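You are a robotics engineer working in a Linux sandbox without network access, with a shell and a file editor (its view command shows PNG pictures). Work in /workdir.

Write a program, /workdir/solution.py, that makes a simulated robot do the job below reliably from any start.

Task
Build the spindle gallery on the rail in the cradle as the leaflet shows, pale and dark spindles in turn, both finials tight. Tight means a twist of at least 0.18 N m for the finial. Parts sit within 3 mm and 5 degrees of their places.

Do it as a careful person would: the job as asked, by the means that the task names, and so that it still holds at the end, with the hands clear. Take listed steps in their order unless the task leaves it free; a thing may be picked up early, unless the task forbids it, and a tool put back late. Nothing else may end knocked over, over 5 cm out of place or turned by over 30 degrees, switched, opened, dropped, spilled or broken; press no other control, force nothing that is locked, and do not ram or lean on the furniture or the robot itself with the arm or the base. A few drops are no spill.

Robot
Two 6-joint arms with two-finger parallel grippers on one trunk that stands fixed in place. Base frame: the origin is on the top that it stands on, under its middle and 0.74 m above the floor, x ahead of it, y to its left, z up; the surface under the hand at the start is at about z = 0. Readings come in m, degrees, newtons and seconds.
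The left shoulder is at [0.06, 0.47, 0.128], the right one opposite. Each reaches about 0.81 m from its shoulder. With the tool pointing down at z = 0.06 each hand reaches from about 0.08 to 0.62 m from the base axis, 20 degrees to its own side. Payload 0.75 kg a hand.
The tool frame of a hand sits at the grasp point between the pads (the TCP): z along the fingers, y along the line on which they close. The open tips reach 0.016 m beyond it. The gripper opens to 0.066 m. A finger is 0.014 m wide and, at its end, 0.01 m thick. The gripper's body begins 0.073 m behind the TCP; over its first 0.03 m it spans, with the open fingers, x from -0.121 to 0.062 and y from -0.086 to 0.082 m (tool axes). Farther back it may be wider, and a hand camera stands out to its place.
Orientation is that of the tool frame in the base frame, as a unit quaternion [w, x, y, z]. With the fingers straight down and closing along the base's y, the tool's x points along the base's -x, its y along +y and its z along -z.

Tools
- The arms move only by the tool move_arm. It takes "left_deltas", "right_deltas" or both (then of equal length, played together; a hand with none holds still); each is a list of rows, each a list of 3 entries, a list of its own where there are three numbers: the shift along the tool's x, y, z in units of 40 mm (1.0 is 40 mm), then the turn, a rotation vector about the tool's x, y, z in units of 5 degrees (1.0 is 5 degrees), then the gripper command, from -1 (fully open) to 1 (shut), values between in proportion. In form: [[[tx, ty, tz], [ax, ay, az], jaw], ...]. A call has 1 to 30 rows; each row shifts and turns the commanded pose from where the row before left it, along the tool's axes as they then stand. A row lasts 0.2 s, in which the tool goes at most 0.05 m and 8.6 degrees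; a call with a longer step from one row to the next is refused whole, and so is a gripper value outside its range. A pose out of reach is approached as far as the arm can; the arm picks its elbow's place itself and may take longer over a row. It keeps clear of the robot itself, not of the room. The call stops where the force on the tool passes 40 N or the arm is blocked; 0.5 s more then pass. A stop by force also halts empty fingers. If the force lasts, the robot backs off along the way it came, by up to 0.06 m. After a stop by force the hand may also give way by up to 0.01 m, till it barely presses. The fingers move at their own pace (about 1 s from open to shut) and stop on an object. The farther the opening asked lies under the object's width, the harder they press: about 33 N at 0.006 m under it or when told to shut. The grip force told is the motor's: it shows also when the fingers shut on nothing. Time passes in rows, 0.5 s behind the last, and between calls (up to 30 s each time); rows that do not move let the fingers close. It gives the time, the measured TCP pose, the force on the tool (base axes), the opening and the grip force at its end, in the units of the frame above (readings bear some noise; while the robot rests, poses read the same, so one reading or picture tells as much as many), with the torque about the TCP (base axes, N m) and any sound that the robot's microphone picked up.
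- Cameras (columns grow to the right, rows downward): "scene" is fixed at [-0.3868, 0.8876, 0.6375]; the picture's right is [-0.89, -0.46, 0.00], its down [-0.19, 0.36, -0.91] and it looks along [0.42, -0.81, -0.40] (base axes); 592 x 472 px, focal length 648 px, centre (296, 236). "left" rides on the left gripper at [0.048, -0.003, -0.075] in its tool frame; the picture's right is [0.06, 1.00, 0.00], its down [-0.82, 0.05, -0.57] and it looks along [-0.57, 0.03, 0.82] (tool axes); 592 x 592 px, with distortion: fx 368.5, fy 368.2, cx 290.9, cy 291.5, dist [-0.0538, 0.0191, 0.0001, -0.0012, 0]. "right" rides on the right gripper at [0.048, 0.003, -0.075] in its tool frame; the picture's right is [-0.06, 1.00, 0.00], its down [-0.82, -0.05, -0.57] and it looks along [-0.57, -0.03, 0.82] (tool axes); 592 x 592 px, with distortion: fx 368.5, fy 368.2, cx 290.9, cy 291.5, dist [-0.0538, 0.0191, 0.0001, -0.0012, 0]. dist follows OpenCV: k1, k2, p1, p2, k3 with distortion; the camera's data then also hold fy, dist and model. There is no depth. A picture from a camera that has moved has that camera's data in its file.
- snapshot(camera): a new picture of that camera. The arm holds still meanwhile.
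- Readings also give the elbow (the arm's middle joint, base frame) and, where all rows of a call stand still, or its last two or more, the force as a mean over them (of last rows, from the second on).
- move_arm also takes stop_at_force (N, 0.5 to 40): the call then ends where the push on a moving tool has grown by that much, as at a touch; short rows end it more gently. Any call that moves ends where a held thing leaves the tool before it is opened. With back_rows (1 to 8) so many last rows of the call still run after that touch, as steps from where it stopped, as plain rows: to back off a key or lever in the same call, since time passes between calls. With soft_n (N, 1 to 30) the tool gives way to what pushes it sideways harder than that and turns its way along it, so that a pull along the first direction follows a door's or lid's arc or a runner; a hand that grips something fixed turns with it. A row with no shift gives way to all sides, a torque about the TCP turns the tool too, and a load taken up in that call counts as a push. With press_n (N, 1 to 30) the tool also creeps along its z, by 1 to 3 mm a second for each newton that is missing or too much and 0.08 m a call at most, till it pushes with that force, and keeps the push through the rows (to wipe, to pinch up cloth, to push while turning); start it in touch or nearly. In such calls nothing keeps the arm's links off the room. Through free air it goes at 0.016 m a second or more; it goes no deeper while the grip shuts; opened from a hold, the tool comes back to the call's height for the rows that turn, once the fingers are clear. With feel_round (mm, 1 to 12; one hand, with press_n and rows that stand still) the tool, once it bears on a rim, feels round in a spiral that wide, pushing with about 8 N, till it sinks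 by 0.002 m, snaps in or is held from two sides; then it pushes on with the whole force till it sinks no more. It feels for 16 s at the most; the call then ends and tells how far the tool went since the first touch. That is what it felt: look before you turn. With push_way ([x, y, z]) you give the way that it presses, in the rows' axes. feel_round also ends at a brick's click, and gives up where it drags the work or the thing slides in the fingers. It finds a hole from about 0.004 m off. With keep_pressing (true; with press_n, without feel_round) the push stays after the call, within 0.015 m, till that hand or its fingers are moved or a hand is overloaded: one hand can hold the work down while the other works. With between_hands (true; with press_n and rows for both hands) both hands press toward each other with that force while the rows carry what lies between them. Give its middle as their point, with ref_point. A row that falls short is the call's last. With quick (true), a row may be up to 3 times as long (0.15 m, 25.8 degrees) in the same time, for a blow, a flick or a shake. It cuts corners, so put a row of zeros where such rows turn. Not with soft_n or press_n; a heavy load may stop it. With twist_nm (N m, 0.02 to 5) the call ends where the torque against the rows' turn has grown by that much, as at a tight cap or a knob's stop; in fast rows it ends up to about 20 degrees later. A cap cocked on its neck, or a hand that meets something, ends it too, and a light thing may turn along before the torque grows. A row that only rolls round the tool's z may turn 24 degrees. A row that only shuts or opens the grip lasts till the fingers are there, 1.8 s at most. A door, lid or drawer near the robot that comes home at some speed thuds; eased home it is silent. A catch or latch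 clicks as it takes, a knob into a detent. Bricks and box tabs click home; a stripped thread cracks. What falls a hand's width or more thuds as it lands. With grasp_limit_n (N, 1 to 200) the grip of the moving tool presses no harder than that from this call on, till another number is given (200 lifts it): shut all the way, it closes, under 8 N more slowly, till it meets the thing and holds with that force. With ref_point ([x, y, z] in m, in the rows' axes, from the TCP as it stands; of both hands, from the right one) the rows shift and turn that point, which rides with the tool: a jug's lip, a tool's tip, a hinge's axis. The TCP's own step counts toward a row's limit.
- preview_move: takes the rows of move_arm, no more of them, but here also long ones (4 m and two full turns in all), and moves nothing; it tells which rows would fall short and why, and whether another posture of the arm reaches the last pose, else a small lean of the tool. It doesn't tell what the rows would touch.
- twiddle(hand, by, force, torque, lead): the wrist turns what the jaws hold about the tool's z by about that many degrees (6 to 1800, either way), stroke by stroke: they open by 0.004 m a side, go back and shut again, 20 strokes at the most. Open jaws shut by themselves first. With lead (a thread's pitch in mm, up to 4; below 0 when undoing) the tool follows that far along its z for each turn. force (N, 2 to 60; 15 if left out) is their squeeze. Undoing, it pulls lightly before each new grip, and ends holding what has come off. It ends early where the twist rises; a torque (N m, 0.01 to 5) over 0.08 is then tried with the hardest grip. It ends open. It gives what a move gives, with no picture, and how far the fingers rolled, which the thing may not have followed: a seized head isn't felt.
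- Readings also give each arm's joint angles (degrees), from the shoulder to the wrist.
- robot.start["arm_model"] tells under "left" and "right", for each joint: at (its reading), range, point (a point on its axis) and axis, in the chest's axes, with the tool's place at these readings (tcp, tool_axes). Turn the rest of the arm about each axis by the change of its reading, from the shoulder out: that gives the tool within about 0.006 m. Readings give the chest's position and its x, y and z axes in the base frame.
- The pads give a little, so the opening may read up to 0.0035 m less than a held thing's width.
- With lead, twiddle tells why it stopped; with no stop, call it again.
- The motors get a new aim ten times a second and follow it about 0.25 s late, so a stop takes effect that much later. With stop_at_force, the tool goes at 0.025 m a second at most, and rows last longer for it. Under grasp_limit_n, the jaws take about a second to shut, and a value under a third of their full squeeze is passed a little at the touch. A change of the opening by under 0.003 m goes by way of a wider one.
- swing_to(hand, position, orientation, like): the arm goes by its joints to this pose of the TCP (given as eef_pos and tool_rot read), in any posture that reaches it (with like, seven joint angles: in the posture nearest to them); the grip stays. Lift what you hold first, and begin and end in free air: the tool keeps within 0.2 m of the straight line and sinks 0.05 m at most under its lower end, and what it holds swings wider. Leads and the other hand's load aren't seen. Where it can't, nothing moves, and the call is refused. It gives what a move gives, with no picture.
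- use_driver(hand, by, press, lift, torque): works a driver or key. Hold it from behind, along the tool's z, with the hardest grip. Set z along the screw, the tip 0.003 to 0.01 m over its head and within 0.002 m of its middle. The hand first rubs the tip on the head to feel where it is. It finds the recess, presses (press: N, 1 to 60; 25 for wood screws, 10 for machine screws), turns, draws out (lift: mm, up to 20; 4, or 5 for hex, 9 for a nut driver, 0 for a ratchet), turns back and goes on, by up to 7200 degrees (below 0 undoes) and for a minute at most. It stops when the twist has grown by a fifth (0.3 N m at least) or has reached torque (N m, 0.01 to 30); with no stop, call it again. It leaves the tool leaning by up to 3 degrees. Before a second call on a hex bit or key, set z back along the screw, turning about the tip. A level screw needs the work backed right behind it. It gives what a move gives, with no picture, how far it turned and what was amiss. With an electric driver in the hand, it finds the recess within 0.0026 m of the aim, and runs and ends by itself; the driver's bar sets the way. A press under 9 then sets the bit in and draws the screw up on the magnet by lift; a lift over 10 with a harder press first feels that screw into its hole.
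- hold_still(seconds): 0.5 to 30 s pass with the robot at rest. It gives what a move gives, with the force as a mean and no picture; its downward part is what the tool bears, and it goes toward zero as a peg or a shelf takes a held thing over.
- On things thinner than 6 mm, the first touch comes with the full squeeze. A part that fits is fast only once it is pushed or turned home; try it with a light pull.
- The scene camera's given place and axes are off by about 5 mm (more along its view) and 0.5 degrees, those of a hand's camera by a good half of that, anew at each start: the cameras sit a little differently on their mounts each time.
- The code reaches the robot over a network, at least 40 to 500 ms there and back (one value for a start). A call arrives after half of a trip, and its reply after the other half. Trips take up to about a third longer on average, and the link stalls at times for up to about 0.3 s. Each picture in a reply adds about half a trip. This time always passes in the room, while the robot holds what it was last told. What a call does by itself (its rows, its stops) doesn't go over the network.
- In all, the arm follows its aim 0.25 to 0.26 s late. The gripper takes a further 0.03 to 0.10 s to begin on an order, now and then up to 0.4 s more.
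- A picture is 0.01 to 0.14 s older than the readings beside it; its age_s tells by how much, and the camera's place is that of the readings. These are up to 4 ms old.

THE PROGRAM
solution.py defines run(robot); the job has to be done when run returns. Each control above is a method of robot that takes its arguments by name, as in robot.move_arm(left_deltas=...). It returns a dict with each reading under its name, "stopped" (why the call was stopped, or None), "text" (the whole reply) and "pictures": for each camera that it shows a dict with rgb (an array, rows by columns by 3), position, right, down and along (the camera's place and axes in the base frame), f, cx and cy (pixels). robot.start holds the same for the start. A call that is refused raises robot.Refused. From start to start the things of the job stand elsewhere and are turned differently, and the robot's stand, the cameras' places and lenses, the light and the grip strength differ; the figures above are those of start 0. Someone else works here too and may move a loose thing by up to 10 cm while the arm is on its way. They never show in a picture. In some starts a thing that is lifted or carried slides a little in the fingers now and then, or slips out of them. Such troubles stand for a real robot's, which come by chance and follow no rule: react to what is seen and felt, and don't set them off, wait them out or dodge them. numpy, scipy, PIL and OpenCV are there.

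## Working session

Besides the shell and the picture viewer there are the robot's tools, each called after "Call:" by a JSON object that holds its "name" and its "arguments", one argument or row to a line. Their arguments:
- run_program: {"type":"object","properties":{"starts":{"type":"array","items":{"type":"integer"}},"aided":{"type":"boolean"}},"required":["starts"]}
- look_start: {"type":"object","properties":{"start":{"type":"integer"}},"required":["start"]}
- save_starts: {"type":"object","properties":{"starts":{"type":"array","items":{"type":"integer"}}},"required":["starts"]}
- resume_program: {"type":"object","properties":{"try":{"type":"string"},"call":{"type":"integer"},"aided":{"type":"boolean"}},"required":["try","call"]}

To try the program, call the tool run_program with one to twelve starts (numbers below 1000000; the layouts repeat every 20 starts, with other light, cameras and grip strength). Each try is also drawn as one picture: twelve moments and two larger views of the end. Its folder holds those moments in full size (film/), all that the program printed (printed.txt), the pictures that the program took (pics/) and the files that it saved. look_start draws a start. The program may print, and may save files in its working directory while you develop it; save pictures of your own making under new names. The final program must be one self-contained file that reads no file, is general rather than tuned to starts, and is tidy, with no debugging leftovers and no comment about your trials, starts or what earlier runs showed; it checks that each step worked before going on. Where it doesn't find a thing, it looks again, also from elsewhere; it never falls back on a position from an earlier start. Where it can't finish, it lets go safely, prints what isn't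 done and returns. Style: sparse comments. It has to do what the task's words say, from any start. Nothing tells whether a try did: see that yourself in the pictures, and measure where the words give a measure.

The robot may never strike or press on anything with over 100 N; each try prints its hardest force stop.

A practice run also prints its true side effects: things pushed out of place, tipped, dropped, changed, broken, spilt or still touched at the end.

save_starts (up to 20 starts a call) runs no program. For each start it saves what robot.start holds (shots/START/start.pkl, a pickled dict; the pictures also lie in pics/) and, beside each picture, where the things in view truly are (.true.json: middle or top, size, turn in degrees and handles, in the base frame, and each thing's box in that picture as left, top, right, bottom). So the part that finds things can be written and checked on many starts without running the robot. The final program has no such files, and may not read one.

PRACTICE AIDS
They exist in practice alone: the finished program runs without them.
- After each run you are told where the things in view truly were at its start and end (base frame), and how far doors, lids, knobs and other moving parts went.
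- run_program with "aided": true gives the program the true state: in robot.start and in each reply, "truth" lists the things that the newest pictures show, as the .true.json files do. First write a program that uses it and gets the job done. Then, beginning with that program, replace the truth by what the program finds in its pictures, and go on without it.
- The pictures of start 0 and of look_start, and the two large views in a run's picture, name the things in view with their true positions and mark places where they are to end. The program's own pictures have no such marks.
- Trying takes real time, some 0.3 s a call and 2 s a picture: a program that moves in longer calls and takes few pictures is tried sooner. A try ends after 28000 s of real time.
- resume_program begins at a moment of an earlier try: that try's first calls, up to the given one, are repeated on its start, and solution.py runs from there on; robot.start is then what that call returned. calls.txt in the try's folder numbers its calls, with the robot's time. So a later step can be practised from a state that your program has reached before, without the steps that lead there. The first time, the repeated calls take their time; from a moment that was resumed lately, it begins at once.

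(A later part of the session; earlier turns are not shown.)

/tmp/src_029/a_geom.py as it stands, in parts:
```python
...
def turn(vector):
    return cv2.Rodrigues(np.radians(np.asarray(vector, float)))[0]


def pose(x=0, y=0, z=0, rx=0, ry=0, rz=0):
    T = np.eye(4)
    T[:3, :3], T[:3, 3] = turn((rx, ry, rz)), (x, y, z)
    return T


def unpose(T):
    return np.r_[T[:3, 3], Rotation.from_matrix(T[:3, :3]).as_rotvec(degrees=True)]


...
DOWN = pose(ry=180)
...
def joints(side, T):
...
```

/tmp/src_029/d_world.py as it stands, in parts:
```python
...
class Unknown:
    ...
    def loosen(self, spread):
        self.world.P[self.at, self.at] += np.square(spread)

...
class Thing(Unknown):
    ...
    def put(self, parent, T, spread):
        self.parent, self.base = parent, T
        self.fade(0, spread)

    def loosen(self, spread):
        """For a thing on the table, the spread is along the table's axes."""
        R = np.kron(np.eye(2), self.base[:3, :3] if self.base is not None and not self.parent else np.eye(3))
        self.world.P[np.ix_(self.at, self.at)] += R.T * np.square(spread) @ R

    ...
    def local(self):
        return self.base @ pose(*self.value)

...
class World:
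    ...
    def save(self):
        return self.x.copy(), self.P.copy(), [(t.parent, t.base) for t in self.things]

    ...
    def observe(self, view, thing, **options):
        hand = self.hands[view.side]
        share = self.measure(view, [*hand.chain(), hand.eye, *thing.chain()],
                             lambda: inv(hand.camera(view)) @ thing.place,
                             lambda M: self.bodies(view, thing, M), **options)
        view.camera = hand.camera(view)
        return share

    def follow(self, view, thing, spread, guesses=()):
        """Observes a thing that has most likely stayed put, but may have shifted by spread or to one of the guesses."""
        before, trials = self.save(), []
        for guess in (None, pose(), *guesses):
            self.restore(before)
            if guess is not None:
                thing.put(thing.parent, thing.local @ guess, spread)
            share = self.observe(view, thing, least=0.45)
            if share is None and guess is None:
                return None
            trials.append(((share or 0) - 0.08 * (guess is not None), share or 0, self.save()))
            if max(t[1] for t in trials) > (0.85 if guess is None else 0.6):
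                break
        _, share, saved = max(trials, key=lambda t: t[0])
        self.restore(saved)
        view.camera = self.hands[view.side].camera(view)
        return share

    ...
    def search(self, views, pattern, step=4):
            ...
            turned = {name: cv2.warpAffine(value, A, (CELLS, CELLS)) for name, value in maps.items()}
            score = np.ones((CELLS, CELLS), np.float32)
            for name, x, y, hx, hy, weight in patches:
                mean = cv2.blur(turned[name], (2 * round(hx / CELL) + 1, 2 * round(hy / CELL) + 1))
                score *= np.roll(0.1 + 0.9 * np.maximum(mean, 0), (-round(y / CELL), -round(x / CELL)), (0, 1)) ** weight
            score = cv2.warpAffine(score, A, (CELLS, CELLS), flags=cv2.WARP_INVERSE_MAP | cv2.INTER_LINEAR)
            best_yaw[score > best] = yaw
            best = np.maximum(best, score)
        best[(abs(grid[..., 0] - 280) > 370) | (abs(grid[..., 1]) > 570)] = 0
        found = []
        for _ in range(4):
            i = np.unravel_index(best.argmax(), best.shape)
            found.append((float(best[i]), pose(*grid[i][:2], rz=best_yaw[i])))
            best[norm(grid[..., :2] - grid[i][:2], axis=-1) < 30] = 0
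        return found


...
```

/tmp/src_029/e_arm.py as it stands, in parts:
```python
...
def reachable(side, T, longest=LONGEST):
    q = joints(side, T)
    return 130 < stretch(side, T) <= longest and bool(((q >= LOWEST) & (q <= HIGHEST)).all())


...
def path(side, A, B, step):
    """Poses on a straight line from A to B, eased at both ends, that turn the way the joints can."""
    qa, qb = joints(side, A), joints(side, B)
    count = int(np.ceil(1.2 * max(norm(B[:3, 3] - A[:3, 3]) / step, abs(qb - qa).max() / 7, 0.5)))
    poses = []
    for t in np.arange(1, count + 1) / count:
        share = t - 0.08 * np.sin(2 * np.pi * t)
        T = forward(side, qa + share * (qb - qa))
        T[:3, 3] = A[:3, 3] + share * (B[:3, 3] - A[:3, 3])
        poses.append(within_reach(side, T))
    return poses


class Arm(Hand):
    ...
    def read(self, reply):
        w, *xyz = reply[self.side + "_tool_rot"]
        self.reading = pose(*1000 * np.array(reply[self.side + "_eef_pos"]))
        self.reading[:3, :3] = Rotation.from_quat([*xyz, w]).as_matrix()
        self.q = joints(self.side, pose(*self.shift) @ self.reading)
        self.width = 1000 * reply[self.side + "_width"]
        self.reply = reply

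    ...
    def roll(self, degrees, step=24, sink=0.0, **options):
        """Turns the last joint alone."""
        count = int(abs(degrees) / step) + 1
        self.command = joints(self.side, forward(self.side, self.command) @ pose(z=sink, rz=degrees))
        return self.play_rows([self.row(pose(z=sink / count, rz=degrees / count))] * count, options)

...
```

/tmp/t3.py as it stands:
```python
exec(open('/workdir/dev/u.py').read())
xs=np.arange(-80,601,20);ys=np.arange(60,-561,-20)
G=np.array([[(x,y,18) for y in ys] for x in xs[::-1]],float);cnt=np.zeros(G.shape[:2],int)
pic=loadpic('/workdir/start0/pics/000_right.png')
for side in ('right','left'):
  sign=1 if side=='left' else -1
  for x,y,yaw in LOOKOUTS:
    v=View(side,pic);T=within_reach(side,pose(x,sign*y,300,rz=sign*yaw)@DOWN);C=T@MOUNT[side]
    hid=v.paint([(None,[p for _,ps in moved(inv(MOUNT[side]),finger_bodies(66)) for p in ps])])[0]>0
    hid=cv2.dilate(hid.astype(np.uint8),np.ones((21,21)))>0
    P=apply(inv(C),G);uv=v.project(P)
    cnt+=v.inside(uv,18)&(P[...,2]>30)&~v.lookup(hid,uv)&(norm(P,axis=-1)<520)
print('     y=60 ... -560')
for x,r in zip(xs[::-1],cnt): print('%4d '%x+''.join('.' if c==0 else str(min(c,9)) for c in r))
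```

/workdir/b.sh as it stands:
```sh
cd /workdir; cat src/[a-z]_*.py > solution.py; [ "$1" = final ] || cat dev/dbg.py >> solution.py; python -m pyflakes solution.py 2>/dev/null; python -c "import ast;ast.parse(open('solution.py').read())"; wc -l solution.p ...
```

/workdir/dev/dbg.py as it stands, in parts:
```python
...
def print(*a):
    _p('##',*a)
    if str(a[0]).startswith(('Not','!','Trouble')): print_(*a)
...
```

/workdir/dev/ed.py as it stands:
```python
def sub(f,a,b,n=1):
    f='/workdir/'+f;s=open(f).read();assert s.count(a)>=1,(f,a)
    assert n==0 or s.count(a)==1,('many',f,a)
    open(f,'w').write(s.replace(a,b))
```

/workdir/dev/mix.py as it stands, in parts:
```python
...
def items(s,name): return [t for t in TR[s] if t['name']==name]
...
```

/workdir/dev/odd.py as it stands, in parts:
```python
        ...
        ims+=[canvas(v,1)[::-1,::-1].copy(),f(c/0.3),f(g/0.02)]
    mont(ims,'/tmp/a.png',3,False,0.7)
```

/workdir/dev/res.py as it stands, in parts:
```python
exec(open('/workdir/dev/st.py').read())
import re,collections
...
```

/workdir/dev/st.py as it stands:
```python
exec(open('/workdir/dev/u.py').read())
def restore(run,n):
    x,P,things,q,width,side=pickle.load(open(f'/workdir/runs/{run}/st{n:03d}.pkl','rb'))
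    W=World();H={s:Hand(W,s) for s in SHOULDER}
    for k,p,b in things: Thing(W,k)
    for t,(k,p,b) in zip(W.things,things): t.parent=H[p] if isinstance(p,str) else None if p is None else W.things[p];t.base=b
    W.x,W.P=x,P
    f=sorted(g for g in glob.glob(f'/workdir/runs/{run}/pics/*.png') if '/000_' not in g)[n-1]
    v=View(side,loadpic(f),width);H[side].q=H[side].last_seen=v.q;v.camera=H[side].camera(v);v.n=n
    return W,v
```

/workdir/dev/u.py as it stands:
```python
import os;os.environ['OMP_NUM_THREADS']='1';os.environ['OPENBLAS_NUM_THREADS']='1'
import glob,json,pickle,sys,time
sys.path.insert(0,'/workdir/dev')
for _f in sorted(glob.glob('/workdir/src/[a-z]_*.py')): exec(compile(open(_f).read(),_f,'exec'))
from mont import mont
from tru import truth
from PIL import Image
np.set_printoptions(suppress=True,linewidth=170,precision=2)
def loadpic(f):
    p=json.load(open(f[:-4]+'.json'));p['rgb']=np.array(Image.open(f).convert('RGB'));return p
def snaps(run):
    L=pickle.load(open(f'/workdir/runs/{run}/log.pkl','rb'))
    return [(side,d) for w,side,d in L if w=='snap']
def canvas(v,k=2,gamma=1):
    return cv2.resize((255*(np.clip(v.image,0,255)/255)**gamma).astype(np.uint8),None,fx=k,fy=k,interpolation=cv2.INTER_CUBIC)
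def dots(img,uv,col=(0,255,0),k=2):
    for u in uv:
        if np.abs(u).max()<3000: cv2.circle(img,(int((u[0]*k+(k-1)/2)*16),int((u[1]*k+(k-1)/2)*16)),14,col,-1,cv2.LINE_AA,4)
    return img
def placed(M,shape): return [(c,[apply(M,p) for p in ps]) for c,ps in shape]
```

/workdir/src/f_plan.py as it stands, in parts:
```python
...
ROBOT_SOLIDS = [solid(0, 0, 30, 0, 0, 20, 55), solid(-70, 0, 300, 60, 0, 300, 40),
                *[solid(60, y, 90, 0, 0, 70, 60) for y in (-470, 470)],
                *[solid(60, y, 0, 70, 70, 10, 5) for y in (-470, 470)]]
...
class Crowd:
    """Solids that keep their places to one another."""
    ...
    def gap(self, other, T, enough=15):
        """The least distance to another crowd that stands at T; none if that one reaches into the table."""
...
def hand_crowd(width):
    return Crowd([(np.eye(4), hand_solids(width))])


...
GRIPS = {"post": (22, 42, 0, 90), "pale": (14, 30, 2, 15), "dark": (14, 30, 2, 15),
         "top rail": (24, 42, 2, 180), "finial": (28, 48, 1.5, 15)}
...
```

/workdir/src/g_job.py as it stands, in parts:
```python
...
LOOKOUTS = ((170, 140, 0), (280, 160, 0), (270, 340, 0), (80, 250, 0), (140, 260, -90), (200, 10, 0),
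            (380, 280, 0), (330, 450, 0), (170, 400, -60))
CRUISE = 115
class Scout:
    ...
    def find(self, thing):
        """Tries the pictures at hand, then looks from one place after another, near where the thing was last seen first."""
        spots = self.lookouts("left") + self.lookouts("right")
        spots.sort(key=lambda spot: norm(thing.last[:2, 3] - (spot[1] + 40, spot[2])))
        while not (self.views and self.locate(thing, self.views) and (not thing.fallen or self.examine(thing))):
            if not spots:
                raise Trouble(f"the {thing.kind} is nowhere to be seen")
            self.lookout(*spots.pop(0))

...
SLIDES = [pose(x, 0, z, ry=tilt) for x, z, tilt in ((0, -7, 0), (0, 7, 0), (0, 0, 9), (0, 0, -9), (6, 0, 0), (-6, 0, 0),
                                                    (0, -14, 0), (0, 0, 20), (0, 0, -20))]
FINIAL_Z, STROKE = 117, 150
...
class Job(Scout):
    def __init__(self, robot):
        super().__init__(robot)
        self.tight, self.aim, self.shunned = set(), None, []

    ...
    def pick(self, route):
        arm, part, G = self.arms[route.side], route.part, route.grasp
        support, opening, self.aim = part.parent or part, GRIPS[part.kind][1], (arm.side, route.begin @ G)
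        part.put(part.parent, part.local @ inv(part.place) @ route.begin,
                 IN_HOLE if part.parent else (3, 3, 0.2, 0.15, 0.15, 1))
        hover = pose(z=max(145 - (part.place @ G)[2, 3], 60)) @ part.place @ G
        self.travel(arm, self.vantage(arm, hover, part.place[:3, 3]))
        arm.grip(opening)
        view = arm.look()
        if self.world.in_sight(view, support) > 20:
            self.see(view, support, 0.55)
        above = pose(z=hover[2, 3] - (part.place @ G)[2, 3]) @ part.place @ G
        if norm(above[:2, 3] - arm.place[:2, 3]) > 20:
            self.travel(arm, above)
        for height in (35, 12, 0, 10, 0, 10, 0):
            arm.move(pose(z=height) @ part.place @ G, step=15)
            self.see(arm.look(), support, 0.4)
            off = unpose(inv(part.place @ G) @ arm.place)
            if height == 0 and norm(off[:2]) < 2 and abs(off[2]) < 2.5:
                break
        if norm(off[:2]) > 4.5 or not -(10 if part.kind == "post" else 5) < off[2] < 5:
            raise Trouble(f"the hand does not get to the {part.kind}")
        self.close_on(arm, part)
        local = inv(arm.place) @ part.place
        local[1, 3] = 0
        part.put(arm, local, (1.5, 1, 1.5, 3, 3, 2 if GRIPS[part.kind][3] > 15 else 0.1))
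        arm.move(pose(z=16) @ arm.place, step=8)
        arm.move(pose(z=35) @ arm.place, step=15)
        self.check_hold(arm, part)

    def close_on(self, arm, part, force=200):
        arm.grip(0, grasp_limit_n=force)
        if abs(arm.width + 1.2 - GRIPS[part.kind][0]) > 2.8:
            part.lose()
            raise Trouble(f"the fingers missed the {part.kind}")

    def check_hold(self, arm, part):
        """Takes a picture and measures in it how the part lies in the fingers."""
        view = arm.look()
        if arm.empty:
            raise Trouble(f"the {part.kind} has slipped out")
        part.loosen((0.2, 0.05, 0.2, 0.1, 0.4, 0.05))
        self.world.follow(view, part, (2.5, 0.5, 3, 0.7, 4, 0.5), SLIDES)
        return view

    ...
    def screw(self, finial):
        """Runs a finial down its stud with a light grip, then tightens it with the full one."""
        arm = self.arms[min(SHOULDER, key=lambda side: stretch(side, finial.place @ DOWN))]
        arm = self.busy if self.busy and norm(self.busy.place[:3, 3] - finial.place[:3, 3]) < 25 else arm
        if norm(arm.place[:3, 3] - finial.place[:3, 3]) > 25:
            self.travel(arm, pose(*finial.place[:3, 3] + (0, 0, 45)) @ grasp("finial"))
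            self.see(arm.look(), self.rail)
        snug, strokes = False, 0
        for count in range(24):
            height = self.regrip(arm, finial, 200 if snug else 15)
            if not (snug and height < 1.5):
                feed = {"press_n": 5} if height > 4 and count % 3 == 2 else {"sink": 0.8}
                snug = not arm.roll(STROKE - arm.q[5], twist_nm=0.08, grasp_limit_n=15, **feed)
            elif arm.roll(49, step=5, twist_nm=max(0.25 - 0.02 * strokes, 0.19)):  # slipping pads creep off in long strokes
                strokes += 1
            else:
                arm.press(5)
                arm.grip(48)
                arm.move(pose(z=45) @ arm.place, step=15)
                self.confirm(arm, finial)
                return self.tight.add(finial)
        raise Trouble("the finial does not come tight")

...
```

```bash
cd /workdir; cat > /tmp/t4.py <<'EOF'
exec(open('/workdir/dev/st.py').read())
run='030_start173'
for n in (59,60,61,63,66):
    W,v=restore(run,n);part=next(t for t in W.things if t.held)
    part.loosen((0.2, 0.05, 0.2, 0.1, 0.4, 0.05));b=W.save();out=[]
    for g in (None,pose(),*SLIDES):
        W.restore(b)
        if g is not None: part.put(part.parent,part.local@g,(2.5, 0.5, 3, 0.7, 4, 0.5))
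        t0=time.time();s=W.observe(v,part,least=0.45);l=unpose(inv(DOWN)@part.local);out.append('%.2f(%.0f,%.1f,%.0f,%.0f)'%(s or 0,l[0],l[1],l[2],l[4]))
    print(n,' '.join(out),round(time.time()-t0,2))
ims=[cv2.imread(f'/workdir/runs/{run}/v{n:03d}.jpg')[300:900,350:850] for n in (59,60,66)]
cv2.imwrite('/tmp/a.png',np.hstack(ims))
EOF
python /tmp/t4.py; grep -n "Trouble: the pale" -A60 runs/030_start173/dbg.txt | grep "##" | head -30 | cut -c1-150
```

```text
59 0.49(1,1.7,-11,-1) 0.60(-3,0.3,-4,-6) 0.51(-0,-0.1,-18,1) 0.58(-5,-0.2,-5,-2) 0.40(0,0.0,-11,9) 0.73(-1,-0.3,-8,-5) 0.41(6,0.0,-11,-0) 0.57(-5,-0.2,-5,-2) 0.57(1,-0.0,-23,1) 0.35(0,0.0,-11,20) 0.47(-1,-0.1,-11,-10) 0.21
60 0.67(-4,0.1,-4,-5) 0.67(-4,0.1,-4,-5) 0.58(-3,0.1,-8,-6) 0.67(-4,0.1,-4,-5) 0.50(-2,-0.3,-3,0) 0.40(-3,0.3,-4,-15) 0.24(3,0.3,-4,-6) 0.63(-6,-0.3,-3,-8) 0.52(-2,0.1,-17,-9) 0.34(-3,0.3,-4,14) 0.27(-3,0.3,-4,-26) 0.15
61 0.64(-4,0.1,-4,-5) 0.66(-4,0.0,-4,-5) 0.56(-4,0.1,-6,-5) 0.52(-5,-0.0,2,-3) 0.71(-2,-0.2,-8,-2) 0.47(-3,-0.8,-1,-15) 0.72(-1,-0.2,-9,-2) 0.25(-10,0.1,-5,-5) 0.65(-4,0.0,-4,-5) 0.33(-4,0.1,-4,15) 0.28(-4,0.1,-4,-25) 0.1
63 0.68(-4,0.1,-4,-5) 0.71(-4,0.0,-4,-5) 0.64(-4,0.0,-6,-5) 0.54(-6,-0.0,3,-3) 0.59(-2,-0.3,-6,-2) 0.48(-3,-0.9,-1,-15) 0.34(2,0.1,-4,-5) 0.26(-10,0.0,-5,-5) 0.69(-4,0.0,-4,-5) 0.33(-4,0.1,-4,15) 0.26(-4,0.1,-4,-25) 0.13
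66 0.62(-4,0.0,-4,-5) 0.62(-4,0.0,-4,-5) 0.57(-3,0.1,-8,-6) 0.48(-5,0.1,1,-4) 0.49(-2,-0.4,-3,0) 0.38(-3,0.1,-4,-15) 0.26(2,0.1,-3,-6) 0.60(-6,-0.3,-2,-7) 0.63(-4,0.1,-5,-5) 0.28(-3,0.1,-4,14) 0.28(-3,0.1,-4,-26) 0.16
654:## Trouble: the pale does not go into its seat
663-## ! shifted 113 pale held 0.88 [ 2.  -0.2 -5.7  0.4  4.   0. ]
665-##   sight [[0.4, -6.1, 19.5]]
670-##   sight [[-1.1, -0.8, 19.7]]
675-##   sight [[1.1, -0.3, 15.8]]
680-##   sight [[-0.8, 1.4, 14.1]]
685-##   sight [[-0.2, -1.5, 12.4]]
690-##   sight [[0.4, -2.1, 13.0]]
695-## ! shifted 119 pale held 0.89 [ 0.2 -0.1  0.9  0.3 -1.3  0. ]
697-##   sight [[1.4, -0.5, 1.4]]
702-##   sight [[1.1, 0.2, 1.6]]
703-##   pushed [[1.1, 0.2, 1.6]]
709-##   confirm pale [ 0.2  0.   0.1  0.1 -0.6  0. ]
710-## pale left 1.2 lean 0 [90.  0. 55.]
```

View /tmp/a.png

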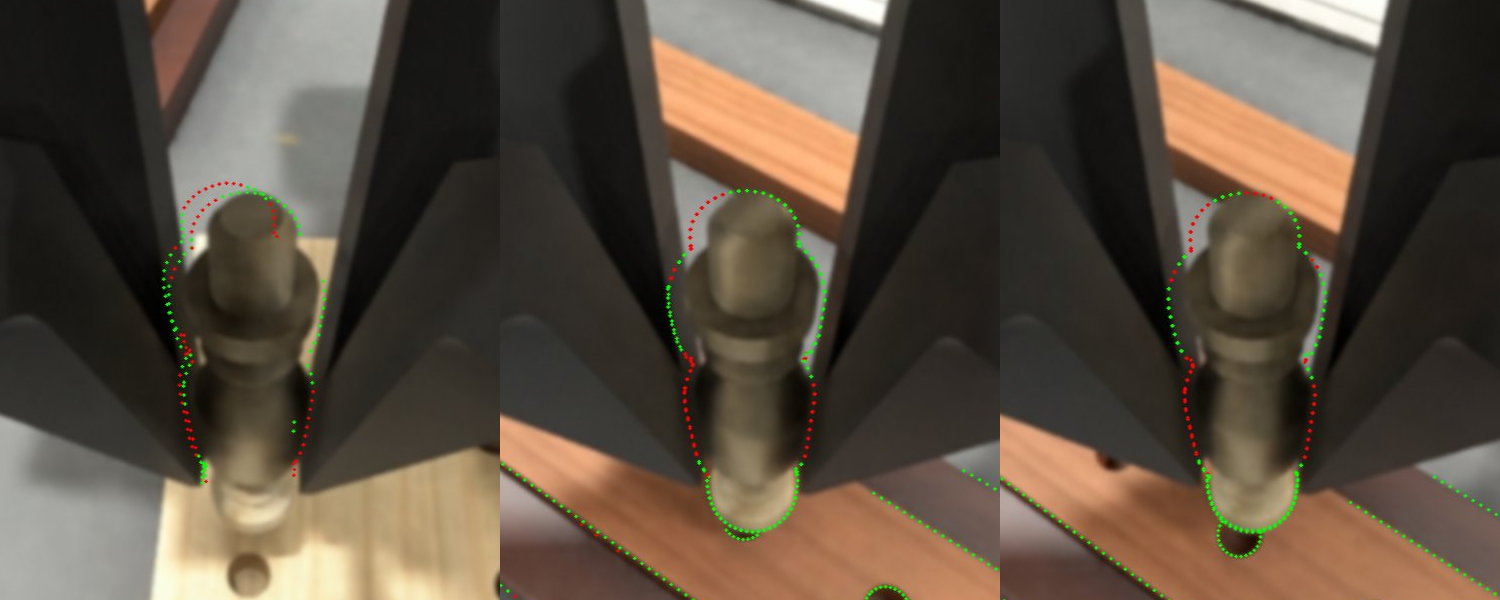

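```bash
cd /workdir; cat > /tmp/t5.py <<'EOF'
import glob,re,collections,numpy as np
S=collections.defaultdict(list);Y=collections.defaultdict(list)
for d in glob.glob('runs/02[489]_*')+glob.glob('runs/030_*'):
    seen=set();first=False
    for l in open(d+'/dbg.txt'):
        if re.match(r'## \w[\w ]* (left|right) ',l): first=True
        m=re.match(r'\s+fit (\d+) ([a-z ]+?) held (\S+) .*local \[(.*)\]',l)
        if m and m[3]!='None' and m[1] not in seen:
            seen.add(m[1]);S[m[2],first].append(float(m[3]))
            if float(m[3])>.8 and not first: Y[m[2]].append([float(x) for x in m[4].split()])
            first=False
for k,v in sorted(S.items()): v=np.array(v);print(k,len(v),np.histogram(v,[0,.45,.6,.68,.75,.85,1.01])[0])
for k,v in Y.items(): v=np.array(v);print(k,'y mean %.2f sd %.2f'%(v[:,1].mean(),v[:,1].std()),np.percentile(abs(v[:,1]),[90,99]).round(2))
EOF
python /tmp/t5.py; awk '/^## finial/{n++} n==3' runs/030_start170/dbg.txt | grep "roll [0-9]\|pushed\|Trouble" | cut -c1-175 | sed "s/'//g; s/grasp_limit_n/g/" | awk 'NR<10 || NR>24'
```

```text
('dark', False) 774 [  1   0  12  33 265 463]
('dark', True) 150 [ 0  0  1  7 79 63]
('finial', False) 509 [  0   2   3   7  53 444]
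('finial', True) 136 [  0   0   0   0  14 122]
('pale', False) 1056 [  2  27  89 225 569 144]
('pale', True) 192 [ 2 26 18 50 62 34]
('post', False) 492 [  5   4   3  22 167 291]
('post', True) 96 [ 2  0  0  1 29 64]
('top rail', False) 559 [  7   1   0  15 113 423]
('top rail', True) 48 [ 0  0  0  0  1 47]
post y mean 0.09 sd 0.43 [0.63 1.61]
pale y mean 0.06 sd 0.25 [0.23 1.  ]
dark y mean 0.08 sd 0.32 [0.14 1.03]
top rail y mean 0.05 sd 0.43 [0.81 1.54]
finial y mean 0.04 sd 0.52 [0.76 2.07]
##   pushed [[0.1, -0.1, 4.4]]
   roll 167 {twist_nm: 0.08, g: 15, press_n: 5} q5 149.4 T [0.05, 0.08, 0.03] F [-0.8, -1.9, 5.2] w 26.9 
   roll 298 {twist_nm: 0.08, g: 15, sink: 0.8} q5 148.9 T [-0.1, 0.06, 0.06] F [-0.1, -1.4, 4.7] w 27.0 
   roll 299 {twist_nm: 0.08, g: 15, sink: 0.8} q5 149.1 T [0.06, -0.13, 0.05] F [1.4, -1.3, 1.5] w 26.7 
   roll 299 {twist_nm: 0.08, g: 15, sink: 0.8} q5 146.8 T [0.15, -0.05, 0.03] F [-1.0, -1.3, -1.2] w 27.1 stopped in row 13 (right hand): the torque grew by 
   roll 49 {step: 5, twist_nm: 0.25} q5 -100.9 T [0.26, -0.18, 0.03] F [0.8, -0.4, 1.3] w 26.2 
   roll 49 {step: 5, twist_nm: 0.23} q5 -101.2 T [0.15, -0.1, 0.03] F [0.8, -0.3, 2.0] w 26.3 
   roll 49 {step: 5, twist_nm: 0.21} q5 -100.9 T [0.08, -0.25, 0.07] F [0.9, -0.7, 1.5] w 26.2 
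   roll 49 {step: 5, twist_nm: 0.19} q5 -100.3 T [0.21, -0.06, 0.01] F [1.1, -1.1, 3.9] w 26.2 
   roll 49 {step: 5, twist_nm: 0.19} q5 -101.0 T [0.29, -0.11, 0.02] F [1.4, 0.0, 2.3] w 26.6 
   roll 49 {step: 5, twist_nm: 0.19} q5 -101.1 T [0.08, 0.09, 0.02] F [1.5, 1.1, 5.6] w 26.6 
## Trouble: the finial does not come tight
   roll 299 {twist_nm: 0.08, g: 15, sink: 0.8} q5 6.5 T [-0.13, 0.03, -0.1] F [0.1, 0.2, -1.1] w 26.8 stopped in row 8 (right hand): the torque grew by the a
   roll 49 {step: 5, twist_nm: 0.25} q5 -124.0 T [0.1, -0.09, -0.29] F [-0.2, 0.2, -0.9] w 26.3 stopped in row 6 (right hand): the torque grew by the amount asked; the com
```

```bash
cd /workdir; cat > /tmp/p8.py <<'EOF'
exec(open('/workdir/dev/ed.py').read())
sub('src/g_job.py','''                snug = not arm.roll(STROKE - arm.q[5], twist_nm=0.08, grasp_limit_n=15, **feed)
            elif arm.roll(49, step=5, twist_nm=max(0.25 - 0.02 * strokes, 0.19)):  # slipping pads creep off in long strokes
                strokes += 1
''','''                snug = not arm.roll(STROKE - arm.q[5], twist_nm=0.08, grasp_limit_n=15, **feed)
                tries = tries if snug else 0
            elif arm.roll(49, step=5, twist_nm=max(0.25 - 0.02 * tries, 0.19)):  # slipping pads creep off in long strokes
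                snug, tries = tries % 2 == 0, tries + 1
''')
sub('src/g_job.py','snug, strokes = False, 0','snug, tries = False, 0')
sub('src/d_world.py','(0.85 if guess is None else 0.6)','(0.85 if len(trials) < 3 else 0.6)')
sub('src/g_job.py','''        local = inv(arm.place) @ part.place
        local[1, 3] = 0
        part.put(arm, local, (1.5, 1, 1.5, 3, 3, 2 if GRIPS[part.kind][3] > 15 else 0.1))
''','''        self.as_taken = inv(arm.place) @ part.place
        self.as_taken[1, 3] = 0
        width, _, _, symmetry = GRIPS[part.kind]
        part.put(arm, self.as_taken, (1.5, width / 28, 1.5, 3, 3, 2 if symmetry > 15 else 0.1))
''')
sub('src/g_job.py','(2.5, 0.5, 3, 0.7, 4, 0.5), SLIDES)','(2.5, 0.5, 3, 0.7, 4, 0.5), [inv(part.local) @ self.as_taken, *SLIDES])')
sub('src/g_job.py','self.tight, self.aim, self.shunned = set(), None, []','self.tight, self.shunned, self.aim, self.as_taken = set(), [], None, None')
sub('src/g_job.py','''            (380, 280, 0), (330, 450, 0), (170, 400, -60))''','''            (380, 280, 0), (330, 450, 0), (170, 400, -60), (20, 230, -100), (-10, 330, -120), (-60, 410, -155), (190, 520, 20))''')
sub('src/g_job.py','''        spots.sort(key=lambda spot: norm(thing.last[:2, 3] - (spot[1] + 40, spot[2])))''','''        spots.sort(key=lambda spot: norm(thing.last[:2, 3] - spot[1:3] - turn((0, 0, spot[3]))[:2, 0] * 40))''')
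sub('src/d_world.py','best[(abs(grid[..., 0] - 280) > 370) | (abs(grid[..., 1]) > 570)] = 0','best[(abs(grid[..., 0] - 250) > 400) | (abs(grid[..., 1]) > 600)] = 0')
sub('src/e_arm.py','''    """Poses on a straight line from A to B, eased at both ends, that turn the way the joints can."""
    qa, qb = joints(side, A), joints(side, B)
''','''    """Poses from A to B, eased at both ends: on a straight line, or on an arc if they lie far round the shoulder."""
    qa, qb = joints(side, A), joints(side, B)
    straight = [0, 1, 2] if abs(qb[0] - qa[0]) < 90 else [2]
''')
sub('src/e_arm.py','''        T[:3, 3] = A[:3, 3] + share * (B[:3, 3] - A[:3, 3])
        poses.append''','''        T[straight, 3] = (A + share * (B - A))[straight, 3]
        poses.append''')
EOF
python /tmp/p8.py; sed -i 's/np.arange(-80,601,20)/np.arange(-140,261,20)/; s/np.arange(60,-561,-20)/np.arange(60,-601,-20)/' /tmp/t3.py; python /tmp/t3.py; cat > /tmp/t6.py <<'EOF'
exec(open('/workdir/dev/st.py').read())
import re,random
room=Crowd([(np.eye(4),ROBOT_SOLIDS)])
for x,y,yaw in LOOKOUTS:
    T=pose(x,y,300,rz=yaw)@DOWN;print((x,y,yaw),reachable('left',T),joints('left',T).round(),round(room.gap(hand_crowd(66),T,100)))
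def test(run,n,taken):
    W,v=restore(run,n);part=next((t for t in W.things if t.held),None)
    if not part: return
    part.loosen((0.2, 0.05, 0.2, 0.1, 0.4, 0.05));b=W.save();o=[]
    for gs in (SLIDES[:0],[inv(part.local)@taken,*SLIDES]):
        W.restore(b);s=W.follow(v,part,(2.5, 0.5, 3, 0.7, 4, 0.5),gs);o.append((round(s or 0,2),unpose(inv(DOWN)@part.local)[[0,1,2,4]].round(1)))
    return o
W,v=restore('030_start173',59);taken=next(t for t in W.things if t.held).local
for n in (60,61,63): print(n,test('030_start173',n,taken))
cnt=0
for run in ('029_start154','029_start156','029_start174','030_start170','029_start166'):
    first=False
    for l in open(f'runs/{run}/dbg.txt'):
        if re.match(r'## \w[\w ]* (left|right) ',l): first=True;seen=set()
        m=re.match(r'\s+fit (\d+) (pale) held (\S+)',l)
        if m and m[1] not in seen:
            seen.add(m[1]);n=int(m[1])
            if first: W,v=restore(run,n);taken=next(t for t in W.things if t.held).local;first=False
            o=test(run,n,taken);cnt+=1
            if norm(o[0][1]-o[1][1])>.3: print(run,n,o)
print(cnt)
EOF
python /tmp/t6.py
```

```text
     y=60 ... -560
 260 7888787888889887768766644333332211
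 240 7888886888899988777766543333322211
 220 6666666676677778876766443333322111
 200 7678766676677877754434322222112111
 180 7788777867788777754333222232222111
 160 7778777667777677655333222232221111
 140 7678767546666666655333222211221111
 120 55655554345555555554322221111.1111
 100 55545554333444445443222221111....1
  80 5554555433334446654332221111......
  60 5544555443333466665332211111......
  40 454445444333366666544321111.......
  20 344444322112555555544421111.......
   0 345644333234555555433221..........
 -20 33343333233345555543322111........
 -40 3334333333344444443322221111......
 -60 333233332224444444322222111111....
 -80 33323333222333334432222221111111..
-100 3332333322233333233222222111111111
-120 3332333111223322333222222211111111
-140 2322232111212222333222222211111111
(170, 140, 0) True [-72.  11.  66.   0. 104. -72.] 100
(280, 160, 0) True [-55.  17.  57.   0. 105. -55.] 100
(270, 340, 0) True [-32.  -8.  85.   0. 103. -32.] 100
(80, 250, 0) True [-85. -13.  89.   0. 104. -85.] 100
(140, 260, -90) True [-69. -13.  88.  -0. 104.  21.] 100
(200, 10, 0) False [-73.  52.   1.   0. 127. -73.] 100
(380, 280, 0) True [-31.  16.  60.   0. 105. -31.] 100
(330, 450, 0) True [ -4.  -4.  81.   0. 103.  -4.] 100
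(170, 400, -60) True [-32. -29.  99.  -0. 111.  28.] 100
(20, 230, -100) True [-99.  -9.  86.  -0. 103.   1.] 68
(-10, 330, -120) True [-117.  -25.   97.   -0.  108.    3.] 100
(-60, 410, -155) True [-153.  -29.   99.   -0.  110.    2.] 100
(190, 520, 20) True [ 21. -28.  98.  -0. 110.   1.] 100
60 [(np.float64(0.67), array([-3.8,  0.1, -4.3, -4.7])), (np.float64(0.75), array([ -0.5,   0. , -10.3,  -1.4]))]
61 [(np.float64(0.64), array([-3.9,  0.1, -4.3, -4.7])), (np.float64(0.75), array([  0.2,   0. , -11.4,  -0.6]))]
63 [(np.float64(0.68), array([-3.9,  0.1, -4.2, -4.8])), (np.float64(0.82), array([-1.2, -0.2, -9.1, -2.3]))]
029_start156 58 [(np.float64(0.58), array([-1.3,  1.1, -8.1,  8.1])), (np.float64(0.61), array([  0.1,   0.9, -10.2,   9.9]))]
029_start156 60 [(np.float64(0.64), array([-1.7,  1.1, -7.7,  7.7])), (np.float64(0.72), array([  0.4,   0.8, -11. ,  10.1]))]
029_start166 78 [(np.float64(0.58), array([ 1.9, -0.2, -9.3, -1.2])), (np.float64(0.72), array([-5. , -1. , -9.9, -0.6]))]
029_start166 79 [(np.float64(0.66), array([-4.5, -1.2,  1.1, -3.2])), (np.float64(0.79), array([  1.1,   0. , -11.1,  -0.1]))]
029_start166 80 [(np.float64(0.82), array([-3.1, -0.8, -3.9, -3.9])), (np.float64(0.85), array([  1.1,  -0. , -11.3,  -0. ]))]
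029_start166 81 [(np.float64(0.81), array([-3. , -0.8, -4.1, -3.8])), (np.float64(0.89), array([  1.2,  -0. , -11.3,   0. ]))]
029_start166 82 [(np.float64(0.76), array([-3. , -0.8, -4.1, -3.8])), (np.float64(0.87), array([  1.2,   0. , -11.3,  -0. ]))]
029_start166 83 [(np.float64(0.79), array([-2.9, -0.8, -4.3, -3.9])), (np.float64(0.9), array([  1.1,   0. , -11.1,  -0.2]))]
029_start166 84 [(np.float64(0.79), array([-2.8, -0.7, -4.5, -3.9])), (np.float64(0.9), array([  1.1,   0. , -11.1,  -0.2]))]
140
```

```bash
cd /workdir; sh b.sh; cp -r src /tmp/src_031
```

```text
1663 solution.py
```

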